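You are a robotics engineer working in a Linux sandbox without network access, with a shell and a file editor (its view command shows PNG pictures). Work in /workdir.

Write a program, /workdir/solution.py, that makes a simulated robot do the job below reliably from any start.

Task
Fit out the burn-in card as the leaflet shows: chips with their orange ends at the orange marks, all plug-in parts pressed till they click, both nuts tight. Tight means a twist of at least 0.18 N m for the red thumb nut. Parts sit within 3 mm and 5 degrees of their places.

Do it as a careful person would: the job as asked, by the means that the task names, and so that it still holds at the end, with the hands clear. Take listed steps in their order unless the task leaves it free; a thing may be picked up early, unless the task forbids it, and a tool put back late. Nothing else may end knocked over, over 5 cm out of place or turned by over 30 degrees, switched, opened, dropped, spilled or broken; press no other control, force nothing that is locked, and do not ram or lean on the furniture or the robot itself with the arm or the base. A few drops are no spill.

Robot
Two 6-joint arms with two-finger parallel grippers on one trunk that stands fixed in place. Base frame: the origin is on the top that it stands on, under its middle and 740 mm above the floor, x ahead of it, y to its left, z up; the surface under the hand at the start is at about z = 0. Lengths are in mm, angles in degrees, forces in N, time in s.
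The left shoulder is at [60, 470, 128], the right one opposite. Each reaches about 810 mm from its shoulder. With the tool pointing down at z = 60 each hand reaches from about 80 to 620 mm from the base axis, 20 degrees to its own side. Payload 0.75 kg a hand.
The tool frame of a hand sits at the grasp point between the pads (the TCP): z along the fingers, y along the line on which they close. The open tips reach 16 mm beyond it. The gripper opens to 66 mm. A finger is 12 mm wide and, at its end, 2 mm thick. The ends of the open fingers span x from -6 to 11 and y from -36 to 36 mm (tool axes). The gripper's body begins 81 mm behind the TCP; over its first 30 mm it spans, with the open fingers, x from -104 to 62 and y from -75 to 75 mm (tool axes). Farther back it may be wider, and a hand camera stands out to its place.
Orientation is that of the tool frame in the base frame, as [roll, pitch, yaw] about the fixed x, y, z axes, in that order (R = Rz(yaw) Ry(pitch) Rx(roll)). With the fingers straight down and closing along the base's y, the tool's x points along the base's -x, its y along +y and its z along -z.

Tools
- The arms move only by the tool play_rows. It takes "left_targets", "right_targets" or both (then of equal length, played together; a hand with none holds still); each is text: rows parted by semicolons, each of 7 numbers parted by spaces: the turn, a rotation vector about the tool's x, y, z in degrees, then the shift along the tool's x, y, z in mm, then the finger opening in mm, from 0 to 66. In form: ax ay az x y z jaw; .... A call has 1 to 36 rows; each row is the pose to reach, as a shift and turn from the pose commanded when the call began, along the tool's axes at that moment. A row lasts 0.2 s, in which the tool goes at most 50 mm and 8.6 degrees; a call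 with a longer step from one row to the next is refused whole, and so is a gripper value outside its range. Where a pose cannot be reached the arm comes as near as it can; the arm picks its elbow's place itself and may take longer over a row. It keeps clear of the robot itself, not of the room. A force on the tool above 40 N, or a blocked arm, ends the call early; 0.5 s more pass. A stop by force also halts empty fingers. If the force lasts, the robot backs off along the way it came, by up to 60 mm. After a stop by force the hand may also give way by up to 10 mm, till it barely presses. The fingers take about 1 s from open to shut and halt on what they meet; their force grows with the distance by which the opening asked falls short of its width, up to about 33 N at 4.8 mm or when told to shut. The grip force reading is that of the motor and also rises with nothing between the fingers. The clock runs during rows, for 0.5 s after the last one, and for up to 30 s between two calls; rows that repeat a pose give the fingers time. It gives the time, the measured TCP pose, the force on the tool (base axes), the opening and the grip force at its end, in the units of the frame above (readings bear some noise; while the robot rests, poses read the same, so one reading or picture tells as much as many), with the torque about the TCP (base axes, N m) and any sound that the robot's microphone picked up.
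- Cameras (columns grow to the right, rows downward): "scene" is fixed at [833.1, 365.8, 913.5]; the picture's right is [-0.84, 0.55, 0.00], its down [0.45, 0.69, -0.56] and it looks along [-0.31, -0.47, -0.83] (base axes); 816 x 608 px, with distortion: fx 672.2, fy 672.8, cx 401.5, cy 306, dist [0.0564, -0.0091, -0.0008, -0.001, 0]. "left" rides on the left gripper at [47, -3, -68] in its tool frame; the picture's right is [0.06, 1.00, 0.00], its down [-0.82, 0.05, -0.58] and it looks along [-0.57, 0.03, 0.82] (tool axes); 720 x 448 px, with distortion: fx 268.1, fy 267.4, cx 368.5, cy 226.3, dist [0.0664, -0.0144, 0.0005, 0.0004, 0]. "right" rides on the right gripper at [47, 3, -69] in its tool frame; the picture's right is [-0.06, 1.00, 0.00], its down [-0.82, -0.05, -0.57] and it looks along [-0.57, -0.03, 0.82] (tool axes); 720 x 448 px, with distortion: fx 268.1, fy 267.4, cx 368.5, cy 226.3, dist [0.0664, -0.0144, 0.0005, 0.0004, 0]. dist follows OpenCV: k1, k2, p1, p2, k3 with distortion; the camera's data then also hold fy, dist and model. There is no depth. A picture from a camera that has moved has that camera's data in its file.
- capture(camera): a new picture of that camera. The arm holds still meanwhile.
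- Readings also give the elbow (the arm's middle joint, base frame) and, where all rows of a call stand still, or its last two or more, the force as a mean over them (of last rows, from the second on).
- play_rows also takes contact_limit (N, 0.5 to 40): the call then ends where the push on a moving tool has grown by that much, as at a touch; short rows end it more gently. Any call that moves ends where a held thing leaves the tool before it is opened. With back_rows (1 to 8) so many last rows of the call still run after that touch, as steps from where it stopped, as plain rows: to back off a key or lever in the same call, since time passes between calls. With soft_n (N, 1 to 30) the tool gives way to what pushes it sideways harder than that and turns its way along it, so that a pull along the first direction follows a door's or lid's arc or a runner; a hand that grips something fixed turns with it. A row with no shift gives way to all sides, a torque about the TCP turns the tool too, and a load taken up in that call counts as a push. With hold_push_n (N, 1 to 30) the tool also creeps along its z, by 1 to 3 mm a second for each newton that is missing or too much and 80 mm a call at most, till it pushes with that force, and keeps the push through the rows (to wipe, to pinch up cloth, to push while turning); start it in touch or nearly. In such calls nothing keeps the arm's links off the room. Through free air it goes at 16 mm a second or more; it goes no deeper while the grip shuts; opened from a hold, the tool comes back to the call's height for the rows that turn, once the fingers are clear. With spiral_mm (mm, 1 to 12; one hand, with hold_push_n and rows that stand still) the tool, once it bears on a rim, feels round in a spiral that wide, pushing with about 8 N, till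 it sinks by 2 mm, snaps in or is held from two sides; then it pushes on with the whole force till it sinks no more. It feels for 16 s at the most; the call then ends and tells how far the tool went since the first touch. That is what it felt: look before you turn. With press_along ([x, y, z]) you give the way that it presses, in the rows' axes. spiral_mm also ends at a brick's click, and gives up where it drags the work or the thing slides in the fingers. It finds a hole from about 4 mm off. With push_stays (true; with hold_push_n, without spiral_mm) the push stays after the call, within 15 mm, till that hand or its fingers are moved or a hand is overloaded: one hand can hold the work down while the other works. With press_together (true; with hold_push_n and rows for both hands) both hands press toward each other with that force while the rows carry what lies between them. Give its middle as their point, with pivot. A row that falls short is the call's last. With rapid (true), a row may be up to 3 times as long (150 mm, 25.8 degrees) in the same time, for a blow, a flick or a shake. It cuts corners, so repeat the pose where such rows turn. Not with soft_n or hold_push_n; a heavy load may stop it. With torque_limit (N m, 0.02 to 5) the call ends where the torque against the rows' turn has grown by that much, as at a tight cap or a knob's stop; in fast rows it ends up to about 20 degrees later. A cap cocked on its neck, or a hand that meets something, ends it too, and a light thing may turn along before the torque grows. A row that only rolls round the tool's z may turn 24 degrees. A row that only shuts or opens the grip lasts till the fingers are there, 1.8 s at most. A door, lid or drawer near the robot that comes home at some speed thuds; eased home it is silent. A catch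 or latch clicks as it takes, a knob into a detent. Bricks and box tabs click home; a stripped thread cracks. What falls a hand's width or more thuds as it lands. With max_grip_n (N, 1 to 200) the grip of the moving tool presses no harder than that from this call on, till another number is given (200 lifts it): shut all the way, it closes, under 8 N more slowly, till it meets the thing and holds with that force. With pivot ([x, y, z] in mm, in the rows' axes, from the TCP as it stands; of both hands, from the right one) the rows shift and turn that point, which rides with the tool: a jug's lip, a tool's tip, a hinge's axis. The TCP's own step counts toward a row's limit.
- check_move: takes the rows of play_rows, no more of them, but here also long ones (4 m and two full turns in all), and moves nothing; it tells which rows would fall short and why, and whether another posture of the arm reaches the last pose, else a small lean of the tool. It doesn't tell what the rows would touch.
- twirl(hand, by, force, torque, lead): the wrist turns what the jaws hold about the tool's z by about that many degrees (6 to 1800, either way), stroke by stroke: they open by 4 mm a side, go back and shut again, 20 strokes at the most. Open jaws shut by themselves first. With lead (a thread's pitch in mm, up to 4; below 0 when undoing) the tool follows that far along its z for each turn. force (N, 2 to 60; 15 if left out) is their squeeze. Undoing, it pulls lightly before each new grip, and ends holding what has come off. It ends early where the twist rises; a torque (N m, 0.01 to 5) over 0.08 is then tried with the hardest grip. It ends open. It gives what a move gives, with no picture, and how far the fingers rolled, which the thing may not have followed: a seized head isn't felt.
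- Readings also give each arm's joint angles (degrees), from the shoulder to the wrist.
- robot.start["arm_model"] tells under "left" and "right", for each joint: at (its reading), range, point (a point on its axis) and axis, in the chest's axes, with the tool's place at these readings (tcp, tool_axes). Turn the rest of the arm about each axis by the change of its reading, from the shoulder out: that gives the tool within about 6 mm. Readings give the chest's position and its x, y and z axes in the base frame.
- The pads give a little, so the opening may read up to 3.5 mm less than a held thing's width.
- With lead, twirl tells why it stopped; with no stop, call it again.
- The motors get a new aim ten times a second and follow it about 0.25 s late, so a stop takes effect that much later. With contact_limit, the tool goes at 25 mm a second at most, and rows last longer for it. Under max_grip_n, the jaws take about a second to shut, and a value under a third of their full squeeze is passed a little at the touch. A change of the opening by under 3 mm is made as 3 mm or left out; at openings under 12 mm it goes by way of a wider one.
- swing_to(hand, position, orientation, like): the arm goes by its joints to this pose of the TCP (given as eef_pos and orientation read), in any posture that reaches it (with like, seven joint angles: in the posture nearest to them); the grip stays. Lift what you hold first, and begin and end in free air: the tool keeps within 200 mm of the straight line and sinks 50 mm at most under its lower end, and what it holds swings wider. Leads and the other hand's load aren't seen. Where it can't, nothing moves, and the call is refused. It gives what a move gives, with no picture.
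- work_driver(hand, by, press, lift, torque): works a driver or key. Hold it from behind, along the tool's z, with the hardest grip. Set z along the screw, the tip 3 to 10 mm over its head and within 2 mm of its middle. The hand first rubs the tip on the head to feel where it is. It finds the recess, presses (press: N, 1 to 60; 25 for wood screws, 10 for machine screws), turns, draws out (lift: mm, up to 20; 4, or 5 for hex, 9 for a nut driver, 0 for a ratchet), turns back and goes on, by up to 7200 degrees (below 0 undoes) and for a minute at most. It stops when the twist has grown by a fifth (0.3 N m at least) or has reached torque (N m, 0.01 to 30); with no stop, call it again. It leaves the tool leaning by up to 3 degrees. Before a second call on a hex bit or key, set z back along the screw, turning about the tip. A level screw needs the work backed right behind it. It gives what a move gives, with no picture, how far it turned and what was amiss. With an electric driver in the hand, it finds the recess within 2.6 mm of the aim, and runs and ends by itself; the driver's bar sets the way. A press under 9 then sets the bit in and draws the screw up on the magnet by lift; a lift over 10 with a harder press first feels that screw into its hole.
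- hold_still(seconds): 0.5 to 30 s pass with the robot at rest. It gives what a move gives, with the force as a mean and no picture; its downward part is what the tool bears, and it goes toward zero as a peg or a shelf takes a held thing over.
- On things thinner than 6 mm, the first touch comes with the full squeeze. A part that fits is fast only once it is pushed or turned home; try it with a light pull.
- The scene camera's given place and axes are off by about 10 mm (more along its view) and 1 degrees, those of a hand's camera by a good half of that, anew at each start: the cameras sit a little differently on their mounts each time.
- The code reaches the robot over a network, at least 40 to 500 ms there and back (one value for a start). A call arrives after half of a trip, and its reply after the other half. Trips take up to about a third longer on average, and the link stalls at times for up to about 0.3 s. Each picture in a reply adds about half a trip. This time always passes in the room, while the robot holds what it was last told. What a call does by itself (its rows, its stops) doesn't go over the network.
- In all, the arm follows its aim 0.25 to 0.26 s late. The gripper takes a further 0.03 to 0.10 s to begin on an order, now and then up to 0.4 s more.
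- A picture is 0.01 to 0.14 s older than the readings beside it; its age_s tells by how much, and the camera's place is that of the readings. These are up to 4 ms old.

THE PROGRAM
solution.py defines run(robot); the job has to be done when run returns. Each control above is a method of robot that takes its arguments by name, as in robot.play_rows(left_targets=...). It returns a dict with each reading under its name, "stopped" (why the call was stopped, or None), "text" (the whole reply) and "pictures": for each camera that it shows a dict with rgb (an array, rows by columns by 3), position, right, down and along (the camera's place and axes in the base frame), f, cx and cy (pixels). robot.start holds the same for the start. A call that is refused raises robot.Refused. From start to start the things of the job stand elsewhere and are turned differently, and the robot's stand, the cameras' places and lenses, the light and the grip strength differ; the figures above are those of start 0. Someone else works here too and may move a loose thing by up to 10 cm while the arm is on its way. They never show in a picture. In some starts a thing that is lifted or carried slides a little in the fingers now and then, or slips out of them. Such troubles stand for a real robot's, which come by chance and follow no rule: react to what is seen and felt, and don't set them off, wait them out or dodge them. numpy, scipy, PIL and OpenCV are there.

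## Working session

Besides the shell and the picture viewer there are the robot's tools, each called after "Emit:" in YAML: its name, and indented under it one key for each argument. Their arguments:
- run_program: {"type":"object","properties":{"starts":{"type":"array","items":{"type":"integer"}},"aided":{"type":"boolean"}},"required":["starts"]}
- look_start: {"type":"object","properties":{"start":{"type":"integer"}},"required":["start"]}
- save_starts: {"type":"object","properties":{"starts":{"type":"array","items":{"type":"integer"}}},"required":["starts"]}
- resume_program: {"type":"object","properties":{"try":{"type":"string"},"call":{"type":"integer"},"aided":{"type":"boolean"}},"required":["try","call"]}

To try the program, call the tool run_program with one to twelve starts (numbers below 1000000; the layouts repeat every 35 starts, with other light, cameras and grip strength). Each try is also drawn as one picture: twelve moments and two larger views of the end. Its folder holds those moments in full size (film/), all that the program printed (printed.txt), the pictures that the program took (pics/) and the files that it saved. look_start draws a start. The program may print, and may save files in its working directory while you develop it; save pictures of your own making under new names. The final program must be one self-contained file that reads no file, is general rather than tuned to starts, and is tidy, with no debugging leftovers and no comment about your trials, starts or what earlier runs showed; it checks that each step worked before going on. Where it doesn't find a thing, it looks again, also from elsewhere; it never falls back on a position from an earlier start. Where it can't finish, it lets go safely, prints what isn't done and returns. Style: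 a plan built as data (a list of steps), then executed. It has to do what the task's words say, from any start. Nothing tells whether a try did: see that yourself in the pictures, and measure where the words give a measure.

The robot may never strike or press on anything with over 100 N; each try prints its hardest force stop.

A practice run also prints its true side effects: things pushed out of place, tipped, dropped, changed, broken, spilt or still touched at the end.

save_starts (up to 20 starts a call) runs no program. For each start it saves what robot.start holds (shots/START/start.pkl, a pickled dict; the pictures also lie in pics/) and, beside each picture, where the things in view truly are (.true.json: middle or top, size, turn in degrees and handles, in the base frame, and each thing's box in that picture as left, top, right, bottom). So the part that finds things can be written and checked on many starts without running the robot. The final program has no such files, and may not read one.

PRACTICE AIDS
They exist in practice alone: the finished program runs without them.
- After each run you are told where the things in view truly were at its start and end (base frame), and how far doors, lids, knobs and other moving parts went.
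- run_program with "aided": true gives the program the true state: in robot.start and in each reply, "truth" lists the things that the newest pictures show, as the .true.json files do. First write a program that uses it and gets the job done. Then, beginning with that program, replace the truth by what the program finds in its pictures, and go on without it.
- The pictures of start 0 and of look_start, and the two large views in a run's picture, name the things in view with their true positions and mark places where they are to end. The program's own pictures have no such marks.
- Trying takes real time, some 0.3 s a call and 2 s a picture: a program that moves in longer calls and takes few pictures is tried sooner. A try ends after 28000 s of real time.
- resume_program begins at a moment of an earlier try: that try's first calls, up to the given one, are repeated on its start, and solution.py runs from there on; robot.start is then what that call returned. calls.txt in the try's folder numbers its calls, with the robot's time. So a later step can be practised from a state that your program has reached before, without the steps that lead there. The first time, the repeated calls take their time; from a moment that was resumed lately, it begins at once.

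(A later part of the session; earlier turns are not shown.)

```bash
cd /workdir; cat src/65_room.py src/68_finding.py src/70_planner.py
```

```text
# ---------------------------------------------------------------- finding the card, the trays and the leaflet

LEAFLET_SIZE = (420., 298.)
LEAFLET_LEAN = shift(0, 0, 5.5) @ turn(1, -30)
TRAY_SIZES = ((300., 272.), (300., 282.))
TRAY_FLOOR, TRAY_RIM = 8., 12.5
GRID_CELL = 4.
GRID = np.stack(np.meshgrid(np.arange(50, 850, GRID_CELL), np.arange(-800, 800, GRID_CELL)), -1)


def colour_lead(view, channel, rivals):
    """By what share one colour channel exceeds the stronger of its rivals."""
    return (view.smooth[..., channel] - view.smooth[..., rivals].max(-1)) / (view.smooth[..., channel] + 15)


def from_above(view, values, z):
    """A picture of values as a plan of the table."""
    return view.sample(view.project(np.dstack([GRID, np.full(GRID.shape[:2], z)])), values.astype(np.float32))


def find_pattern(plan, patches, count, spacing):
    """The poses at which level patches (x, y, length, width, weight) best match a plan."""
    found, half = [], 70
    for yaw in range(-180, 180, 4):
        kernel = np.zeros((2 * half + 1,) * 2, np.float32)
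        for x, y, length, width, weight in patches:
            corners = block(turn(2, yaw) @ shift(x, y, 0), (length, width, 0))[:, :2] / GRID_CELL + half
            cv2.fillConvexPoly(kernel, cv2.convexHull(np.round(16 * corners).astype(np.int32)), weight, shift=4)
        score = cv2.filter2D(plan, -1, kernel, borderType=cv2.BORDER_CONSTANT)
        for _ in range(count):
            _, best, _, cell = cv2.minMaxLoc(score)
            cv2.circle(score, cell, int(spacing / GRID_CELL), -1e9, -1)
            found.append((best, shift(*GRID[cell[::-1]], 0) @ turn(2, yaw)))
    chosen = []
    for _, pose in sorted(found, key=lambda item: -item[0]):
        if len(chosen) < count and all(apart(pose, other)[0] > spacing for other in chosen):
            chosen.append(pose)
    return chosen


def best_fit(views, model, starts, spread, radii, enough, **options):
    """Fits from one start after the other, till one is good enough."""
    best = None
    for start in starts:
        fit = fit_edges(views, model, start, spread, radii, **options)
        best = fit if best is None or fit.hits > best.hits else best
        if best.share >= enough and best.hits > 40:
            break
    return best


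def steps_around(length, reach=(1, 1, 1)):
    """The steps to the neighbours in a grid, shortest first."""
    return length * np.array(sorted(itertools.product(*(range(-n, n + 1) for n in reach)), key=np.linalg.norm), float)


def level(pose, z=0.):
    return shift(pose[0, 3], pose[1, 3], z) @ turn(2, heading(pose[:3, 0]))


def find_card(view, share):
    """Fits the card in a picture of the whole table. Gives None unless that share of its edges is found."""
    greenness = np.clip(colour_lead(view, 1, [0]) / .12, 0, 1) * (colour_lead(view, 2, [1]) < .03) - .2
    patches = [(0, 0, 225, 304, -.5), (0, 0, *BOARD_SIZE, 1.)] + [(*socket[:4], -.5) for socket in SOCKETS.values()]
    roughs = find_pattern(from_above(view, greenness, BOARD_Z), patches, 4, 20)
    starts = [shift(step) @ rough @ turn(2, flip) for rough in roughs for step in steps_around(12, (2, 2, 0)) for flip in (0, 180)]
    fit = best_fit([view], card_edges, starts, [20, 20, 20, 1, 1, 4], (10, 6, 4, 3, 2), .75)
    return fit if fit.share > share and fit.hits > 80 else None


def find_trays(view):
    """Pose and size of each tray."""
    trays = []
    blueness = np.clip(colour_lead(view, 2, [0]) / .2, 0, 1) - .5
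    for rough in find_pattern(from_above(view, blueness, TRAY_RIM), [(0, 0, 350, 325, -3.), (0, 0, 300, 275, 1.)], 2, 280):
        options = []
        for size, yaw in itertools.product(TRAY_SIZES, (0, 90)):
            edges = Edges.join([e for _, _, e in rectangle(0, 0, TRAY_RIM, *size, [25] * 4, (-1, 0, 1))])
            fit = fit_edges([view], lambda eye: edges, rough @ turn(2, yaw), [20, 20, 2, .1, .1, 4], (12, 8, 4, 3, 2))
            options.append((fit.hits, level(fit.pose), size))
        hits, pose, size = max(options, key=lambda option: option[0])
        if hits > 25:
            trays.append((pose, size))
    return trays


def find_table(view, card):
    """The outline of the table top: that of the bare patches which lie around the card."""
    bare = cv2.morphologyEx((from_above(view, view.likeness("table"), 0) > 50).astype(np.uint8), cv2.MORPH_OPEN, np.ones((5, 5)))
    count, patches = cv2.connectedComponents(bare)
    near = np.linalg.norm(GRID - card[:2, 3], axis=-1) < 330
    points = GRID[np.isin(patches, [k for k in range(1, count) if (patches[near] == k).any()])]
    return cv2.convexHull(points.astype(np.float32))


def leaflet_edges(_):
    """The sheet's rim, and that of its picture from above."""
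    pieces = []
    for (left, right, low, high), count, tint in (((-210, 210, 0, 298), 16, (0, 0, 0)), ((52.5, 149, 11, 79), 8, (-.33,) * 3)):
        a, b, c, d = (0, left, low), (0, right, low), (0, right, high), (0, left, high)
        pieces += [Edges.line(*side, count, tint) for side in ((a, b, -Z), (b, c, Y), (c, d, Z), (d, a, -Y))]
    return Edges.join(pieces).moved(LEAFLET_LEAN)


def find_leaflet(view):
    """The pose of the leaflet's foot, found by the two dark green pictures on its bottom row, or None."""
    paleness = np.log(view.smooth.min(2) + 15) - np.clip(colour_lead(view, 1, [0]) / .2, 0, 1)
    paleness = cv2.GaussianBlur(paleness, (0, 0), 1.5)
    dark = [(0, y, z) for y in (62, 100, 139) for z in (18, 32)] + [(0, -138, 38), (0, -95, 25), (0, -65, 42)]
    pale = [(0, y, z) for y in (-185, -25, 25, 175) for z in (20, 65)] + [(0, -135, 14), (0, -65, 80)]
    best = []
    for yaw in range(-24, 25, 4):
        x, y = (v.ravel() for v in np.meshgrid(np.arange(100, 400, 6), np.arange(-350, 350, 6)))
        poses = shift(np.column_stack([x, y, 0 * x])) @ turn(2, yaw)
        inked, blank = (np.sort(view.sample(view.project(carry(poses @ LEAFLET_LEAN, p)), paleness)) for p in (dark, pale))
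        score = blank[:, :6].mean(1) - inked[:, -6:].mean(1)
        best += [(score[k], poses[k]) for k in np.argsort(-score)[:5]]
    starts = [pose for _, pose in sorted(best, key=lambda item: -item[0])]
    fit = best_fit([view], leaflet_edges, starts, [10, 10, 5, .6, .6, 4], (8, 5, 3, 2), .7)
    return level(fit.pose) if fit.hits > 40 else None


def leaflet_solids(foot):
    width, length = LEAFLET_SIZE
    return [block(foot @ LEAFLET_LEAN @ shift(0, 0, s), (6, width + 6, 12)) for s in np.arange(5, length + 5, 10)]


def tray_solids(pose, size, height=TRAY_RIM):
    rims = [block(pose @ shift(outward * (np.array([*size, 0]) / 2 - 2.5) + height / 2 * Z),
                  np.where(outward, 5, (*size, height))) for outward in (X, -X, Y, -Y)]
    return rims + [block(pose @ shift(0, 0, TRAY_FLOOR / 2), (*size, TRAY_FLOOR))]


def card_solids(card):
    blocks = [(0, 0, *CARD_SIZE)] + [(x, y, 8, 8, STUD_TOP) for x, y in STUDS.values()]
    blocks += [(x, y, length, width, BOARD_Z + height) for x, y, length, width, height in SOCKETS.values()]
    blocks += [(17, y, 28, 12, BOARD_Z + 10) for y in (-120, 120)]  # capacitors
    return [block(card @ shift(x, y, top / 2), (length, width, top)) for x, y, length, width, top in blocks]


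# ---------------------------------------------------------------- finding and measuring parts


def match(view, kind, poses):
    """For each pose: how well the colours in and around the part's outline agree, and what share of it shows."""
    eyes = carry(inv(poses), [view.eye])[:, 0]
    rims = kind.rims.only(slice(None, None, 2))
    rim = kind.facing(eyes)[:, ::2].prod(-1) < 0
    across = unit(np.cross(rims.along, rims.points - eyes[:, None]))
    across *= np.sign((across * rims.outward).sum(-1, keepdims=True))
    width = 2.2 * np.maximum(1, np.linalg.norm(eyes, axis=1) / view.focal[0])[:, None, None]
    inner, outer = (view.project(carry(poses, rims.points + way * width * across)) for way in (-1, 1))
    shown = rim * view.sample(inner, view.free, nearest=True) * view.sample(outer, view.free, nearest=True)
    inside, outside = (view.sample(pixels, view.likeness(kind.colour)) / 100 for pixels in (inner, outer))
    step = ramp(np.linalg.norm(view.sample(inner) - view.sample(outer), axis=-1), 10, 45)
    score = ((.5 * inside + .5 * (inside - outside).clip(0) * step + .2 * step) * shown).sum(1) / (1.2 * shown.sum(1) + 1e-6)
    for x, y, z, length, width, colour in kind.marks:
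        pixels = view.project(carry(poses, block(shift(x, y, z), (.5 * length, .6 * width, 0))[::2]))
        marked = view.sample(pixels, view.likeness(colour)).mean(1) / 100
        score += .3 * (marked - .7) * (unit(eyes)[:, 2] > .3) - .04 * (unit(eyes)[:, 2] <= .3)
    return score - .12 * (kind.squat and not kind.marks) * (np.abs(poses[:, 2, 2]) < .7), shown.sum(1) / rim.sum(1).clip(1)


def off_shade(view, kind, pose):
    """By how much the part's upper face is too bright or too dark for its kind, against the ground: from 0 to 1."""
    if kind.shade is None:
        return 0.
    solid = kind.solid(pose)
    top = solid[np.argsort(-solid[:, 2])[:kind.sides]]
    ring = pose[:3, 3] + carry(turn(2, np.arange(0, 360, 20)), [(min(kind.size[0], 40), 0, 0)])[:, 0]
    inside, around = (view.sample(view.project(points)).max(1) for points in ((top + top.mean(0)) / 2, ring))
    ground = max(np.percentile(around, 65), .7 * np.percentile(view.rgb[::8, ::8].max(2), 85))
    return ramp(abs(np.log((np.median(inside) + 8) / (ground + 8)) - kind.shade), .2 if kind.shade > -.5 else .55, 1.2)


def agreement(view, kind, pose):
    """The match in one picture, from 0 to about 1, or None where it shows too little of the place."""
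    (score,), (shown,) = match(view, kind, pose[None])
    return score - .8 * off_shade(view, kind, pose) if shown > (.2 if kind is BAR else .55) else None


def showing(views, point, most):
    """The pictures that show a point best."""
    views = [view for view in views if view.shows(point + 8 * CORNERS).mean() > .5]
    return sorted(views, key=lambda view: np.linalg.norm(view.eye - point) / view.focal[0])[:most]


def fit_part(views, kind, pose, spread, coarse=(6, 4, 2)):
    """Fits by colour first, which shadows do not disturb, and then by the edges themselves."""
    rough = fit_edges([view.tinted(kind.colour) for view in views], kind.silhouette, pose, spread, coarse, least=8.)
    return fit_edges(views, kind.edges, rough.pose, spread, (2.5, 2, 2), least=4., prior=pose)


def seeds(view, colour, floor):
    """Points at the middles of those blobs of a colour that may be parts, widest first. `floor` tells the height at a point."""
    colour, radius = ("tan", 2.3) if colour == "chip" else (colour, 4.)
    pixels = np.stack(np.meshgrid(*(np.arange(n) for n in view.free.shape[::-1])), -1)
    mask = view.likeness(colour) > 50
    mask = cv2.morphologyEx(mask.astype(np.uint8), cv2.MORPH_OPEN, np.ones((3, 3)))
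    depth = cv2.distanceTransform(cv2.morphologyEx(mask, cv2.MORPH_CLOSE, np.ones((7, 7))) & view.free, cv2.DIST_L2, 5)
    depth = cv2.GaussianBlur(depth, (0, 0), 2)
    peaks = pixels[(depth >= cv2.dilate(depth, np.ones((13, 13)))) & (depth > 1.2)]
    if not len(peaks):
        return np.zeros((0, 3))
    points = view.at_height(peaks, np.array([[floor(point) + 12] for point in view.at_height(peaks, 30)]))
    wide = depth[peaks[:, 1], peaks[:, 0]] * np.linalg.norm(points - view.eye, axis=1) / view.focal[0]
    return points[np.argsort(-wide)][(np.sort(wide)[::-1] > radius) & (np.sort(wide)[::-1] < 36)]


def merit(views, kind, pose):
    """How well a pose explains the pictures by colours and edges, from 0 to about 1. Each picture may be a little off."""
    fits = [fit_edges([view], kind.edges, pose, (1.2, 1.2, 1.2, .3, .3, .3), (3, 2), least=4.) for view in views]
    colours = [score for view, fit in zip(views, fits) if (score := agreement(view, kind, fit.pose)) is not None]
    edges = sum(fit.hits for fit in fits) / (sum(fit.seen for fit in fits) + 6)
    return max(np.mean(colours or [0]), 0) ** .75 * edges / kind.clarity


def doubt(kind, pose, space):
    """How unlikely a part is to rest in a pose: tilted with nothing to lean on, in the air, or inside something."""
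    if kind is BAR:  # it lies on supports
        return 0.
    tilt = np.degrees(np.arccos(min(upward(pose)[2], 1)))
    slim = pose[:3, 3] + (kind.solid(pose) - pose[:3, 3]) * (.5, .5, 1)
    return ((.05 if space.uneven(pose[:3, 3], .6 * kind.size.max()) else .25) * ramp(tilt, 4, 12)
            + .3 * ramp(space.above(carry(pose, kind.skin), 2), 1, 9) + .3 * ramp(-space.above(slim, 0), 7, 20))


def locate(views, kind, point, space, seats):
    """The best pose for a part that lies anyhow near a point, with its merit.

    Guesses in all ways of lying are dropped onto what is there, and the best ones are bred on by random nudges.
    The part may also have fallen into one of its seats.
    """
    views, chance = showing(views, point, 3), np.random.default_rng(0)
    if not views:
        return 0., None

    def gaps(poses, slimmed):
        middles = poses[:, None, :3, 3]
        return space.above(middles + (carry(poses, kind.skin) - middles) * (slimmed, slimmed, 1), 0)

    def rate(poses):
        scores = np.mean([np.where(shown > .5, score, .3) for score, shown in (match(view, kind, poses) for view in views)], 0)
        return scores - .3 * ramp(gaps(poses, 1.1), 3, 12) - .3 * ramp(-gaps(poses, .5), 5, 18)

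    flat = (turn(2, np.arange(0, 360, 15))[:, None] @ kind.rests()).reshape(-1, 4, 4)
    tumbled = twist(np.hstack([np.zeros((3000, 3)), Rotation.random(3000, 0).as_rotvec(degrees=True)]))
    ray, starts = (point - views[0].eye) / (point - views[0].eye)[2], []
    searches = [(np.repeat(flat, 16, 0), 2, (1, 1, .4, .1, .1, 2.5)), (tumbled, 4, (1, 1, 1, 2.5, 2.5, 2.5))]
    for ways, count, freedom in searches[:1 + space.uneven(point, kind.size.max())]:
        aside = chance.normal(size=(len(ways), 3)) * (.2, .2, 0) * kind.size[0]
        heights = np.zeros(len(ways))
        for _ in range(3):
            poses = shift(point + aside + ray * heights[:, None]) @ ways
            heights = heights - gaps(poses, .5)
        scores = rate(poses)
        for kept, spread in ((16, 4), (8, 3), (5, 2), (4, 1.3), (3, .8)) if scores.max() > .33 else ():
            parents = poses[np.argsort(-scores)[:kept * count]]
            poses = nudge(parents, chance.normal(size=(20, len(parents), 6)) * freedom * spread)
            poses[0] = parents
            scores = rate(poses.reshape(-1, 4, 4)).reshape(20, -1)
            poses, scores = poses[scores.argmax(0), range(len(parents))], scores.max(0)
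        best = []
        for pose in poses[np.argsort(-scores)][np.sort(scores)[::-1] > .35]:
            if len(best) < count and all(apart(pose @ kind.equals, other)[1].min() > 12 for other in best):
                best.append(pose)
        starts += best
    fitted = [fit_part(views, kind, pose, [4, 4, 3, 6, 6, 8], (4, 2)).pose for pose in starts]
    rated = [(merit(views, kind, pose) - doubt(kind, pose, space), pose) for pose in fitted]
    for seat in seats[np.linalg.norm(seats[:, :3, 3] - point, axis=1) < kind.size.max()]:
        pose = fit_edges(views, kind.edges, seat, [1, 1, 2, 1, 1, 1], (4, 3, 2, 2), least=4.).pose
        rated.append((merit(views, kind, pose) + .03, pose))
    return max(rated, key=lambda item: item[0], default=(0., None))


def slide_bar(views, pose, reach):
    """The bar's pose, slid along its length to where its ends and holes show best."""
    slides, scores = np.arange(-reach, reach + .1, 1.)[:, None] * pose[:3, 0], 0
    for view in views:
        edges = BAR.edges(carry(inv(pose), view.eye))
        weights = 1 + 4 * (np.abs(edges.points[:, 0]) > 111) * np.hypot(*edges.along[:, 1:].T)
        sharpness = min(1, view.focal[0] / np.linalg.norm(view.eye - pose[:3, 3]))
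        scores = scores + sharpness * edge_support(view, edges.moved(pose), shift(slides)) @ weights
    return shift(slides[np.argmax(scores)]) @ pose


def locate_bar(views, point):
    """The best pose for the clamp bar through a point, with its merit. One picture gives its line, the others its heights."""
    near = showing(views, point, 4)
    if not near:
        return 0., None
    poses = shift(point) @ turn(2, np.arange(0, 180, 1.5))
    scores = match(near[0], BAR, poses)[0]
    if scores.max() < .35:
        return 0., None
    pixels, poses = near[0].project(carry(poses[scores.argmax()], [-80 * X, 80 * X])), []
    for heights in itertools.product(range(5, 90, 8), repeat=2):
        one, other = near[0].at_height(pixels, np.array(heights)[:, None])
        along = unit(other - one)
        poses.append(frame(along, unit(np.cross(Z, along)), unit(Z - along * along[2]), (one + other) / 2))
    poses = np.array(poses)
    scores = sum(score * shown for score, shown in (match(view, BAR, poses) for view in near)) - .3 * np.abs(poses[:, 2, 0])
    pose = poses[scores.argmax()]
    for reach in (130, 40):
        pose = slide_bar(views, fit_part(views, BAR, pose, [4, 4, 4, 2, 2, 2]).pose, reach)
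    pose = fit_part(views, BAR, pose, [3, 3, 3, 2, 2, 2], (4, 2)).pose
    return merit(views, BAR, pose), pose


def label_contrast(view, kind, pose):
    """How sharply a picture shows the part's top (pixels a millimetre), and how much a label stands out on it."""
    sight = view.eye - carry(pose, kind.size[2] / 2 * Z)
    sharpness = unit(sight) @ pose[:3, 2] * view.focal[0] / np.linalg.norm(sight)
    if kind.marks:
        x, y, z, length, width, colour = kind.marks[-1]
        points = block(pose @ shift(x, y, z), (.4 * length, .6 * width, 0))
        return sharpness * view.shows(points).all(), view.sample(view.project(points), view.likeness(colour)).mean() / 1000
    length, width, (ink, window) = kind.label
    x, y = np.meshgrid(*(np.arange(1.5 - half, half - 1.4, .5) for half in kind.size[:2] / 2))
    points = carry(pose, np.dstack([x, y, np.full(x.shape, kind.size[2] / 2)]))
    inside = (np.abs(x) < length / 2) & (np.abs(y) < width / 2)
    inked = np.log(cv2.GaussianBlur(view.sample(view.project(points)), (0, 0), 1) + 20) @ np.float32(ink)
    strokes = cv2.morphologyEx(inked, cv2.MORPH_TOPHAT, np.ones(window))[inside]
    return sharpness * view.shows(points)[inside].all(), np.sqrt(np.mean(strokes ** 2))


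# ---------------------------------------------------------------- choosing hands and grasps

HOVER = 42.  # how high over a part the hand stops to look
GAPE = 10.  # how much wider than a part the fingers open
REGRASP_COST = 1.
PAD = np.array([(x, 0, z) for z in range(-20, 17) for x in range(-16, 17)
                if -1.5 - .36 * (16.5 - z) < x < 8.3 + .2 * (16.5 - z)])


def upward(pose):
    """That axis of a pose which points up most."""
    axis = np.abs(pose[2, :3]).argmax()
    return pose[:3, axis] * np.sign(pose[2, axis])


def obscurity(kind, grasp):
    """How poorly the camera shows the tilt of a held part, for seeing no more than one face of it."""
    return .3 * ramp(np.abs(unit(carry(grasp, SIGHT[:3, 3]))).max(), .95, .98) * (kind is not BAR)


@dataclass
class Grasps:
    """Ways to hold a part: poses of the tool in the part's frame, the widths held, and how poor each hold is."""
    poses: np.ndarray
    widths: np.ndarray
    flaws: np.ndarray

    @staticmethod
    @functools.cache
    def of(kind):
        """A round part is held on the axis about which the wrist rolls, others by the middle of the fingertips."""
        poses, widths, flaws = [], [], []
        step, tip = (5, TIP * Z) if kind.sides > 4 else (15, TIP)
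        sideways = (0,) if kind.sides > 4 else range(-60, 61, 15) if kind is BAR else (-3, 0, 3)
        for axis in kind.closings:
            across, along = np.delete(np.eye(3), axis, 0)
            face = kind.size * (1, max(np.tan(np.pi / kind.sides), .4), 1) / 2 + 1e-6
            for way, angle, u, v in itertools.product((1, -1), range(0, 360, step), sideways, (-3, 0, 2, 6)):
                closing = way * np.eye(3)[axis]
                pose = frame(np.cross(closing, along), closing, along, u * across + v * along) @ turn(1, angle) @ shift(-tip)
                pad = carry(pose, PAD)
                pad = pad[(np.abs(pad) < face).all(1)]
                if len(pad) >= 35 and (np.abs(carry(pose, HAND_BODY)) > kind.size / 2 + 12).any(1).all():
                    poses.append(pose)
                    widths.append(kind.size[axis])
                    flaws.append(.6 * (1 - ramp(len(pad), 35, 170)) + .04 * np.linalg.norm(pad.mean(0)[:2]) + obscurity(kind, pose))
        return Grasps(np.array(poses), np.array(widths), np.array(flaws))

    @staticmethod
    def pokes(kind):
        """Poses of the shut fingertips on a part's top, with their lower corner at its middle."""
        yaw, lean = (v.ravel() for v in np.meshgrid(np.arange(0, 360, 15), np.arange(-45, 46, 5)))
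        corner = TIP - 4 * np.sign(lean)[:, None] * X
        poses = shift(0, 0, kind.solid(np.eye(4))[:, 2].max()) @ turn(2, yaw) @ turn(1, 180 + lean) @ shift(-corner)
        return Grasps(poses, 0 * yaw, .1 * np.abs(np.sin(np.radians(yaw))))


def hold_costs(arm, space, poses, grasps, care, among=True, gape=GAPE):
    """How awkward each grasp is at each pose of a part; infinite where the arm cannot take it.

    `care` tells how much a steady, upright hand matters there.
    """
    ups = np.array([upward(pose) for pose in poses])
    costs = np.full((len(poses), len(grasps.poses)), np.inf)
    closing, pointing = (np.einsum("pi,pij,gj->pg", ups, poses[:, :3, :3], grasps.poses[:, :3, axis]) for axis in (1, 2))
    for width in np.unique(grasps.widths):
        which, how = np.nonzero((np.abs(closing) < .2) & (pointing < -.45) & (grasps.widths == width) & among)
        tools = poses[which] @ grasps.poses[how]
        q = arm.model.joints(tools)
        which, how, tools, q = (column[within_limits(q, 2)] for column in (which, how, tools, q))
        above = arm.model.joints(shift(HOVER * ups[which]) @ tools)
        good = within_limits(above, 2) & (np.abs(q - above).max(1) < 40)
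        which, how, q, above = which[good], how[good], q[good], above[good]
        frames, fingers = arm.model.frames(q), finger_points(min(width + gape, OPEN), width)
        room = space.clearance(frames, fingers, 2)
        tucked = np.linalg.norm((carry(frames[-1], HAND_BODY) - frames[0][:, None, :3, 3])[..., :2], axis=-1).min(1)
        strain = (ramp(np.minimum(q[:, 4], above[:, 4]), 30, 8) + ramp(np.minimum(q[:, 2], above[:, 2]), 30, 20)
                  + .5 * ramp(np.abs(q[:, 3]), 60, 150) + .2 * ramp(np.abs(q[:, 5]), 90, 170) + 2 * ramp(tucked, 115, 100))
        lean, slant = (np.degrees(np.arccos(np.clip(-frames[-1][:, 2, :3] @ way, -1, 1))) for way in (Z, unit(Z - .58 * X)))
        cramped = space.above(carry(frames[-1], fingers), 5) < -3
        middles, eyes = poses[which, :3, 3], (frames[-1] @ SIGHT)[:, :3, 3]
        hidden = space.above(middles[:, None] + np.linspace(.2, 1, 9)[:, None] * (eyes - middles)[:, None], 2) < 0
        unsteady = (lean / 45) ** 2 + (q[:, 3] / 90) ** 2 + 2.5 * stretch(q) + .6 * hidden
        awkward = .4 * cramped + .6 * strain + care * unsteady + .1 * (slant / 45) ** 2 + arm.aversion(q)
        costs[which, how] = np.where(room > 0, awkward, np.inf)
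    return costs + grasps.flaws / 2


def resting_poses(kind, spots, rests):
    """The poses in which a part may be set down at each spot, given the ways in which it is to lie."""
    yaws = np.arange(0, 180, 5) if kind is BAR else np.arange(0, 360, 30)
    ways = kind.set_on((turn(2, yaws)[:, None] @ rests).reshape(-1, 4, 4), 0)
    return (shift(spots)[:, None] @ ways).reshape(-1, 4, 4)


@dataclass
class Move:
    """One carry of a part: the grasp in its frame, and the pose that it is brought to."""
    arm: Arm
    grasp: np.ndarray
    width: float
    place: np.ndarray
    final: bool
    cost: float


def plan_move(arms, space, part, goals, places, care):
    """The first carry of the cheapest series that brings a part to one of the goals, or None.

    The part may be set down at `places` on its way, to be taken anew by the same hand or the other.
    """
    kind, grasps = part.kind, Grasps.of(part.kind)
    count = len(grasps.poses)

    def costs(poses, weight=.25, among=np.ones(2 * count, bool), gape=GAPE):
        return np.hstack([hold_costs(arm, space, poses, grasps, weight, among[k * count:][:count], gape)
                          for k, arm in enumerate(arms)]).astype(np.float32)

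    def move(state, place, final, cost):
        twin = kind.equals[starts[:, state].argmin()]
        return Move(arms[state // count], twin @ grasps.poses[state % count], grasps.widths[state % count],
                    place @ inv(twin), final, cost)

    starts, ends = costs(part.pose @ kind.equals), costs(goals, care)
    if np.isinf(ends).all():  # the fingers may then brush a neighbour as they open
        ends = costs(goals, care, gape=GAPE / 2)
    first, last = starts.min(0), ends.min(0)
    state = (first + last).argmin()
    best = move(state, goals[ends[:, state].argmin()], True, (first + last)[state])
    useful = np.isfinite(first) | np.isfinite(last)
    handy = np.tile(grasps.flaws < np.median(grasps.flaws), 2)
    table = np.full((len(places), 2 * count), np.inf, np.float32)
    for regrasps, among in ((1, useful), (6, handy & ~useful)):
        if not len(places) or best.cost <= first.min() + last.min() + min(regrasps, 2) * REGRASP_COST + .6:
            break
        table = np.minimum(table, np.vstack([costs(some, among=among) for some in np.split(places, range(36, len(places), 36))]))
        onward = last
        for _ in range(regrasps):
            onward = table + (table + np.minimum(last, onward.reshape(-1, 2 * count).min(0))).min(1, keepdims=True) + REGRASP_COST
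        totals = first + onward
        place, state = np.unravel_index(totals.argmin(), totals.shape)
        if totals[place, state] < best.cost:
            best = move(state, places[place], False, totals[place, state])
    return best if np.isfinite(best.cost) else None
```

```bash
cd /workdir; cat src/80_bench.py src/82_looking.py
```

```text
# ---------------------------------------------------------------- the workplace

LEVEL = np.cos(np.radians(4))


class Bench:
    """The robot and all that it knows about its table. The card's pose anchors the frame of every measurement."""

    def __init__(self, robot):
        self.robot = robot
        self.arms = {side: Arm(robot, side) for side in ("left", "right")}
        self.card = self.leaflet = self.table = self.scene_pose = self.active = None
        self.trays, self.parts, self.fixtures = [], [], []
        self.lost = []  # where parts have gone missing
        self.card_lost = False
        self.done = set()  # names of steps

    def space(self, without=None):
        solids = card_solids(self.card) + leaflet_solids(self.leaflet) + self.fixtures
        solids += [solid for tray in self.trays for solid in tray_solids(*tray)]
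        solids += [part.solid() for part in self.parts if part is not without]
        ring = carry(turn(2, np.arange(0, 360, 30)), [X])[:, 0]
        bases = [arm.model.base()[:3, 3] * (1, 1, 0) + radius * ring + top * Z
                 for arm in self.arms.values() for radius, top in ((104, 25), (78, 170))]
        return Space(solids, bases)

    def places(self, part, anyhow=False):
        """Poses in which a part can be set down for a new grasp: on flat ground, with room around it."""
        kind, (x, y), space = part.kind, self.card[:2, 3], self.space(part)
        rests = [np.eye(4)]
        if kind is not BAR and (anyhow or not kind.squat or part.pose[2, 2] < -.5):
            rests += [turn(axis, angle) for axis in range(1 + anyhow) for angle in (90, -90)]
        room, count, spacing = (20, 300, 15) if kind is BAR else (kind.size[:2].max() / 2 + 13, 20, 70)
        poses = resting_poses(kind, space.open_spots((x - 220, y - 400), (x + 120, y + 400), room, count, spacing), rests)
        poses = poses[space.above(carry(poses, kind.rims.only(slice(None, None, 3)).points), 9) > -9.5]
        return (poses[:100, None] @ kind.equals[:2]).reshape(-1, 4, 4) if kind is BAR else poses

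    def seats(self, kind):
        """The poses in which a part would stand if it fell into one of its free places, either way round."""
        seats = [shift(0, 0, step.rim / 2 * (step.action is plug_in)) @ self.card @ step.seat @ turn(2, yaw)
                 for step in PLAN if step.kind is kind and step.name not in self.done for yaw in (0, 180)]
        return np.reshape(seats, (-1, 4, 4))

    def fitted(self, site):
        for part in self.parts:
            if part.site == site:
                return part
        raise Mishap(f"nothing is fitted at {site}")

    def forget(self, part):
        """Notes that a part is no longer where it was."""
        self.parts.remove(part)
        self.done.discard(part.site)
        self.lost.append(part.pose[:3, 3])

    def note_done(self, name):
        self.done.add(name)
        for arm in self.arms.values():
            arm.shunned = []

    def note_mishap(self):
        if self.active:
            self.active.shunned.append(self.active.q)

    def move_card(self, pose):
        """Notes that the card stands elsewhere now, with all that is on it."""
        for part in self.parts:
            if self.on_card(part.pose[:3, 3]):
                part.pose = level(pose) @ inv(self.card) @ part.pose
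        self.card = level(pose)

    def find_card_again(self):
        self.use(None)
        fit = find_card(self.scene(), .4)
        if fit is None:
            raise Mishap("the card is not to be seen")
        self.move_card(fit.pose)
        self.card_lost = False

    def clear_view(self):
        """Lifts both hands off the table's middle before anything on it is known."""
        for arm in self.arms.values():
            arm.aim = arm.q - 8 * SHOULDER
            arm.regain_aim()
            arm.travel(arm.parked, Space([block(shift(250, 0, 100), (300, 700, 200))]))

    def scene(self):
        view = View(self.robot.capture(camera="scene")["pictures"]["scene"])
        view.pose = view.pose if self.scene_pose is None else self.scene_pose
        return view

    def take_bearings(self):
        view = self.scene()
        fit = find_card(view, .55)
        if fit is None:
            raise Mishap("the card is not to be seen")
        sight = fit.pose[:3, 3] - view.eye
        self.card = level(shift(-sight * fit.pose[2, 3] / sight[2]) @ fit.pose)
        view.pose = self.scene_pose = self.card @ inv(fit.pose) @ view.pose
        self.leaflet, self.trays, self.table = find_leaflet(view), find_trays(view), find_table(view, self.card)
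        if self.leaflet is None:
            raise Mishap("the leaflet is not to be seen")

    def use(self, side):
        """Gives one arm the table to itself, or parks both."""
        for arm in self.arms.values():
            if arm.side != side and not arm.parks(arm.q):
                arm.travel(arm.parked, self.space())
        if side and self.arms[side] is not self.active:
            self.arms[side].aim_known = False  # a stop of either arm resets the aims of both
        self.active = self.arms.get(side)
        return self.active

    def learn_fingers(self, arm, view):
        """Finds where the camera sits on the hand."""
        edges = finger_edges(view.opening)
        bare = view.unmasked(arm.model.mount())
        starts = shift(steps_around(6) if not arm.model.finger_sights else np.zeros((1, 3)))
        radii = (3, 2) if arm.model.finger_sights else (16, 10, 6, 4, 3, 2)
        fit = best_fit([bare], lambda eye: edges, starts, [6, 6, 6, .6, .6, .6], radii, .9, least=6., prior=np.eye(4))
        if fit.hits >= 48:
            arm.model.add_fingers(bare, fit)
            arm.place_view(view)

    def learn_card(self, arm, view):
        """Improves an arm's calibration by a picture of the card. Gives the fit, or None where it is poor."""
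        known = len(arm.model.card_sights)
        turns = steps_around(3, (3, 3, 0) if known < 2 else (1, 1, 0) if known < 6 else (0, 0, 0))
        starts = [view.pose @ twist([0, 0, 0, *step]) @ inv(view.pose) @ self.card for step in turns]
        radii, spread = ((14, 10, 6, 4, 3, 2, 2), [30, 30, 30, 6, 6, 6]) if known < 6 else ((5, 3, 2, 2), [4, 4, 4, 1, 1, 1])
        fit = best_fit([view], card_edges, starts, spread, radii, .8)
        if fit.share < .65 or fit.hits < 60:
            return None
        arm.model.add_card(view.q, view, fit, self.card)
        arm.place_view(view)
        return fit

    def calibrate(self, side, count=9):
        """Shows the card to a hand's camera from postures that differ as much as they can."""
        arm, space = self.use(side), self.space()
        target = carry(self.card, (0, 40 * np.sign(arm.shoulder[1]), BOARD_Z))
        visited = []
        while len(arm.model.card_sights) < count:
            if len(visited) > 2 * count:
                raise Mishap(f"the {side} camera does not make out the card")
            settled = len(arm.model.card_sights) >= 3
            options = [arm.viewpoints(target, distance, (0, 15, 30, 45), space, 25 if settled else 55)
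                       for distance in (200, 260, 330)]
            q, sights = (np.vstack(column) for column in zip(*options))
            novelty = np.min([np.linalg.norm((q - old) * (2, 2, 1, 1, 1, .4), axis=1) for old in visited], 0) if visited else 0
            visited.append(q[np.argmax(novelty * (.3 + settled) - 60 * sights[:, 2] - .15 * np.abs(q - arm.q).max(1))])
            arm.travel(visited[-1], space, OPEN if len(visited) % 3 else 30., 20 if settled else 45)
            view = arm.capture()
            self.learn_fingers(arm, view)
            self.learn_card(arm, view)

    def floor(self, point):
        """The height of the card, the tray or the table under a point."""
        in_tray = any((np.abs(carry(inv(pose), point))[:2] < np.array(size) / 2).all() for pose, size in self.trays)
        return BOARD_Z if self.on_card(point) else TRAY_FLOOR * in_tray

    def on_card(self, point):
        return (np.abs(carry(inv(self.card), point)) < np.array(CARD_SIZE) / 2)[:2].all()

    def on_table(self, point):
        """Whether a loose part may be at a point: not off the table, nor on the leaflet or an arm's base."""
        leaflet = carry(inv(self.leaflet), point)
        return (cv2.pointPolygonTest(self.table, tuple(point[:2]), True) > -5 and not (leaflet[0] < 0 and abs(leaflet[1]) < 210)
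                and all(np.linalg.norm((point - arm.model.base()[:3, 3])[:2]) > 95 for arm in self.arms.values()))

    def unexplained(self, view):
        """A picture without the known things that might pass for a part. Whatever has colour may lie on a socket."""
        walls = tray_solids(self.card, CARD_SIZE[:2], BOARD_Z)[:4]
        marks = [block(self.card @ shift(MARK[0], y, BOARD_Z), (*MARK[1:], 0)) for y in CHANNELS]
        known = walls + marks + self.fixtures + [part.solid() for part in self.parts] + [np.vstack(leaflet_solids(self.leaflet))]
        view = view.without(known, 2)
        view.free &= view.without(card_solids(self.card)[1:], 2).free | (view.likeness("drab") < 30)
        return view

    def unobstructed(self, view, part):
        """A picture without the things that may hide a part, or blend with it."""
        middle, foot = part.pose[:3, 3], part.solid()[:, 2].min()
        solids = [np.vstack(leaflet_solids(self.leaflet))]
        if not self.on_card(middle) and self.on_card(view.at_height(view.project(middle * (1, 1, 0)), BOARD_Z)):
            solids.append(card_solids(self.card)[0])
        for other in self.parts:
            nearer = np.linalg.norm(other.pose[:3, 3] - view.eye) < np.linalg.norm(middle - view.eye)
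            if other is not part and other.pose[2, 3] > foot and (nearer or other.kind.colour == part.kind.colour):
                solids.append(other.solid())
        return view.without(solids)

    def missing(self):
        """How many parts of each kind are neither in sight nor in a hand."""
        known = [part.kind for part in self.parts] + [arm.part.kind for arm in self.arms.values() if arm.part]
        return {kind: kind.count - known.count(kind) for kind in KINDS if known.count(kind) < kind.count}

    def at_rest(self, kind, pose):
        """A measured pose, set level on the table or a tray if it nearly is so."""
        up, floor = upward(pose), self.floor(pose[:3, 3])
        if kind.flips and pose[2, 2] < -.5:
            pose = pose @ turn(0, 180)
        lowest = kind.solid(pose)[:, 2].min()
        if up[2] < LEVEL or kind is BAR:
            return shift(0, 0, max(0, -lowest)) @ pose
        pose = nudge(pose, [0, 0, 0, *np.degrees(np.cross(up, Z))])
        return kind.set_on(pose, floor) if lowest < floor + 2.5 else pose


# ---------------------------------------------------------------- looking for parts

PLAUSIBLE, CONVINCING = .5, .62  # merits
LABEL_CONTRAST = .04
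SHARP = .7  # pixels a millimetre that it takes to tell a plain face from a labelled one


def look_at(bench, target, distance, rate):
    """Takes a picture of a point, along the line of sight that `rate` likes best among the free ones."""
    space, options = bench.space(), []
    for arm, farther in itertools.product(bench.arms.values(), (0, 50, 120)):
        q, sights = arm.viewpoints(target, distance + farther, (0, 15, 30, 45, 55), space, 16)
        if len(q):
            hidden = space.above(target - sights[:, None] * np.arange(35, distance, 8)[:, None], 0) < 0
            scores = rate(sights) - hidden - arm.aversion(q) - np.abs(q - arm.q).max(1) / 700 - farther / 200 - .2 * (arm is not bench.active)
            options.append((scores.max(), arm, q[scores.argmax()]))
    if not options:
        raise Mishap("no hand can bring its camera there")
    _, arm, q = max(options, key=lambda option: option[0])
    bench.use(arm.side).travel(q, space, OPEN)
    return arm.capture()


def look_anew(bench, target, distance, views, faces=np.zeros((0, 3))):
    """Adds a picture of a point from another side, which shows as many faces with these normals as it can."""
    def rate(sights):
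        stale = sum(ramp(sights @ unit(target - old.eye), .6, 1) for old in views)
        return ramp(-sights @ faces.T, .25, .65).sum(1) - (1 if views else 4) * np.abs(sights[:, 2] + .83) - stale

    views.append(look_at(bench, target, distance, rate))


def refit(bench, part, views):
    """Fits a part to pictures: from where it is thought to be, and from scratch unless that is beyond doubt. Gives the merit."""
    kind, space = part.kind, bench.space(part)
    views = [bench.unobstructed(view, part) for view in views]
    pose = fit_part(views, kind, part.pose, [4, 4, 2, 3, 3, 6], (8, 5, 3, 2)).pose
    pose = fit_part(views, kind, slide_bar(views, pose, 60) if kind is BAR else pose, [3, 3, 2, 3, 3, 4]).pose
    score = merit(views, kind, pose) - doubt(kind, pose, space)
    if kind is not BAR and not (part.oriented and score > CONVINCING):
        rival, elsewhere = locate(views, kind, part.pose[:3, 3], space, bench.seats(kind))
        if rival > score + .02:
            score, pose, part.oriented = rival, elsewhere, False
    LOG.append(dict(tag="refit", kind=kind.name, was=part.pose, pose=pose, score=float(score), count=len(views), tilt=0. if pose is None else float(np.degrees(np.arccos(min(1, upward(pose)[2]))))))
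    part.pose = pose if score > PLAUSIBLE else part.pose
    return score


def confirm(bench, part, views):
    """Measures a part from close by, adding to the pictures till they leave no doubt. Tells whether it is there."""
    if part.kind is BAR:
        for _ in range(2):
            ends = carry(part.pose, [-100 * X, 100 * X])
            views[:] = [look_at(bench, end, 170, lambda sights: -4 * sights[:, 2]) for end in ends]
            score = refit(bench, part, views)
            if np.linalg.norm(ends.mean(0) - part.pose[:3, 3]) < 25:
                break
        return score > PLAUSIBLE
    for count, enough in enumerate((CONVINCING, CONVINCING, PLAUSIBLE)):
        look_anew(bench, part.pose[:3, 3], 135, views)
        if count or part.oriented:
            score = refit(bench, part, views)
            if score > enough and (count or part.oriented and upward(part.pose)[2] > LEVEL):
                return True
            if count and score < PLAUSIBLE / 2:
                break
    return False


def orient(bench, part, views):
    """Looks at a part from more sides till it is clear which face is its top. Tells whether it has become clear."""
    kind, tops = part.kind, part.kind.tops()
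    while not part.oriented and (kind.label or kind.marks):
        bare = [bench.unobstructed(view, part) for view in views]
        poses = [fit_edges([view], kind.edges, part.pose, (1.5, 1.5, 1, .5, .5, 1), (3, 2), least=4.).pose for view in bare]
        sharpness, contrast = np.array([max(label_contrast(view, kind, pose @ top) for view, pose in zip(bare, poses))
                                        for top in tops]).T
        LOG.append(dict(tag="label", kind=kind.name, sharpness=sharpness.copy(), contrast=contrast.copy()))
        unseen, normals = sharpness < SHARP, (part.pose @ tops)[:, :3, 2]
        sideways = unseen & (normals[:, 2] > -.7)
        part.oriented = (contrast * ~unseen).max() > LABEL_CONTRAST
        if part.oriented or not sideways.any() or len(views) > 3 + unseen.sum():
            top = tops[np.argmax(contrast * ~unseen if part.oriented else unseen)]
            part.pose = fit_part(bare, kind, part.pose @ top, [2, 2, 2, 2, 2, 2]).pose
            return part.oriented or unseen.sum() == 1 or (unseen.any() and not sideways.any())
        look_anew(bench, part.pose[:3, 3], 135, views, normals[sideways])
    part.oriented = part.oriented or kind is BAR or part.pose[2, 2] > LEVEL
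    return True


def inspect(bench, part):
    """Makes sure of where a part lies and, as far as it can, of how. Tells whether its top is known."""
    views = []
    if not confirm(bench, part, views):
        bench.forget(part)
        raise Mishap(f"the {part.kind.name} is not where it was")
    check_neighbours(bench, views[-1], part)
    known = orient(bench, part, views)
    part.pose = bench.at_rest(part.kind, part.pose)
    return known


def candidates(bench, views, kinds):
    """Parts of some kinds, all of one colour, that the pictures may show; each with its merit."""
    space, tried = bench.space(), []
    for seat in bench.seats(BAR)[:BAR in kinds]:  # there it would blend with the heat sinks
        if (score := merit(showing(views, seat[:3, 3], 3), BAR, seat)) > .8 * PLAUSIBLE:
            yield score, Part(BAR, seat)
    for view in views:
        for point in seeds(bench.unexplained(view), kinds[0].colour, bench.floor):
            ray = unit(point - view.eye)
            if not bench.on_table(point) or any(np.linalg.norm(np.cross(old - point, ray)) < reach for old, reach in tried):
                continue
            tried.append((point, 7))
            for kind in kinds:
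                clear = [bench.unobstructed(one, Part(kind, shift(point))) for one in views]
                score, pose = locate_bar(clear, point) if kind is BAR else locate(clear, kind, point, space, bench.seats(kind))
                LOG.append(dict(tag="cand", kind=kind.name, point=point, score=score, pose=pose))
                if score > .8 * PLAUSIBLE:
                    tried += [(spot, 20 if score > CONVINCING else 8) for spot in Part(kind, pose).core()]
                    yield score - .1 * (len(showing(views, point, 2)) == 1), Part(kind, pose)


def recognise(bench, views):
    """Adds the missing parts that the pictures show, the most convincing and largest first. Doubtful ones get a closer look."""
    groups = [[kind for kind in bench.missing() if kind is BAR]]
    groups += [[kind for kind in bench.missing() if kind.colour == colour and kind is not BAR]
               for colour in dict.fromkeys(kind.colour for kind in KINDS)]
    found = [candidate for kinds in groups if kinds for candidate in candidates(bench, views, kinds)]
    refuted = []
    for score, part in sorted(found, key=lambda item: -item[0] - .06 * np.log(item[1].kind.size.prod())):
        rivals = bench.parts + [other for other in refuted if other.kind is part.kind]
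        if part.kind in bench.missing() and len(refuted) < 8 and not any(part.overlaps(other) for other in rivals):
            bench.parts.append(part)
            if (score < CONVINCING or part.kind is BAR) and not confirm(bench, part, []):
                refuted.append(bench.parts.pop())
            LOG.append(dict(tag="note", what="found", kind=part.kind.name, at=part.pose[:3, 3], score=100 * float(score), kept=part in bench.parts))


def survey(bench):
    """Looks over both trays, quarter by quarter."""
    for tray, _ in sorted(bench.trays, key=lambda tray: tray[0][1, 3]):
        for x, y in ((-70, -70), (80, -70), (80, 70), (-70, 70)):
            towards = unit(-tray[:3, :2] @ (x, y) / 250 - Z)
            yield look_at(bench, carry(tray, (x, y, 10)), 250, lambda sights: 3 * sights @ towards)


def blobs(bench, view):
    """Points at which a picture shows the colour of a missing part, likeliest first."""
    view = bench.unexplained(view)
    found = [[point for point in seeds(view, colour, bench.floor) if bench.on_table(point)]
             for colour in dict.fromkeys(kind.colour for kind in bench.missing())]
    return [point for rank in itertools.zip_longest(*found) for point in rank if point is not None]


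def hiding_places(bench):
    """Where to look for missing parts: where one was lost, where the scene camera sees its colour, and all around the card."""
    yield from bench.lost
    bench.use(None)
    yield from blobs(bench, bench.scene())[:8]
    yield from filter(bench.on_table, bench.card[:3, 3] + steps_around(140, (1, 3, 0)))


def search(bench):
    """Looks about till no part is missing."""
    looked, places = [], hiding_places(bench)
    while bench.missing() and (target := next(places, None)) is not None:
        target = target * (1, 1, 0) + (bench.floor(target) + 15) * Z
        if all(np.linalg.norm(target - old) > 50 for old in looked):
            looked.append(target)
            views = [look_at(bench, target, 230, lambda sights: -2 * sights[:, 2])]
            while len(views) < 3 and blobs(bench, views[0]):
                look_anew(bench, target, 230, views)
            recognise(bench, views)
    bench.lost = []


def measure(bench, part, view, spread=(1.5, 1.5, 1, .5, .5, 2)):
    """The pose of a known part by one picture, or None where it is not there."""
    view = bench.unobstructed(view, part)
    fits = [fit_part([view], part.kind, part.pose, spread, (8, 5, 3, 2)),
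            fit_edges([view], part.kind.edges, part.pose, spread, (4, 3, 2, 2), least=4.)]
    fit = max(fits, key=lambda fit: fit.hits)
    colours = agreement(view, part.kind, fit.pose)
    LOG.append(dict(tag="measure", kind=part.kind.name, was=part.pose, pose=fit.pose, hits=[(f.hits, f.seen) for f in fits], agree=colours or 0))
    if fit.seen < 10:
        return part.pose
    coloured = colours is None or colours > .42 * part.kind.clarity
    return fit.pose if fit.share > (.45 if coloured else .68) else None


def check_neighbours(bench, view, part):
    """Makes sure that the other loose parts which a picture should show well are still there."""
    for other in [other for other in bench.parts if other is not part and not other.site and other.kind is not BAR]:
        clear, middle = bench.unobstructed(view, other), other.pose[:3, 3]
        if match(clear, other.kind, other.pose[None])[1][0] > .8 and np.linalg.norm(middle - view.eye) < 230:
            if measure(bench, other, view, (3, 3, 2, 1, 1, 4)) is None:
                other.oriented = False
                if locate([clear], other.kind, middle, bench.space(other), bench.seats(other.kind))[0] < PLAUSIBLE:
                    bench.forget(other)
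    if bench.lost:
        raise Mishap("a part is not where it was")
```

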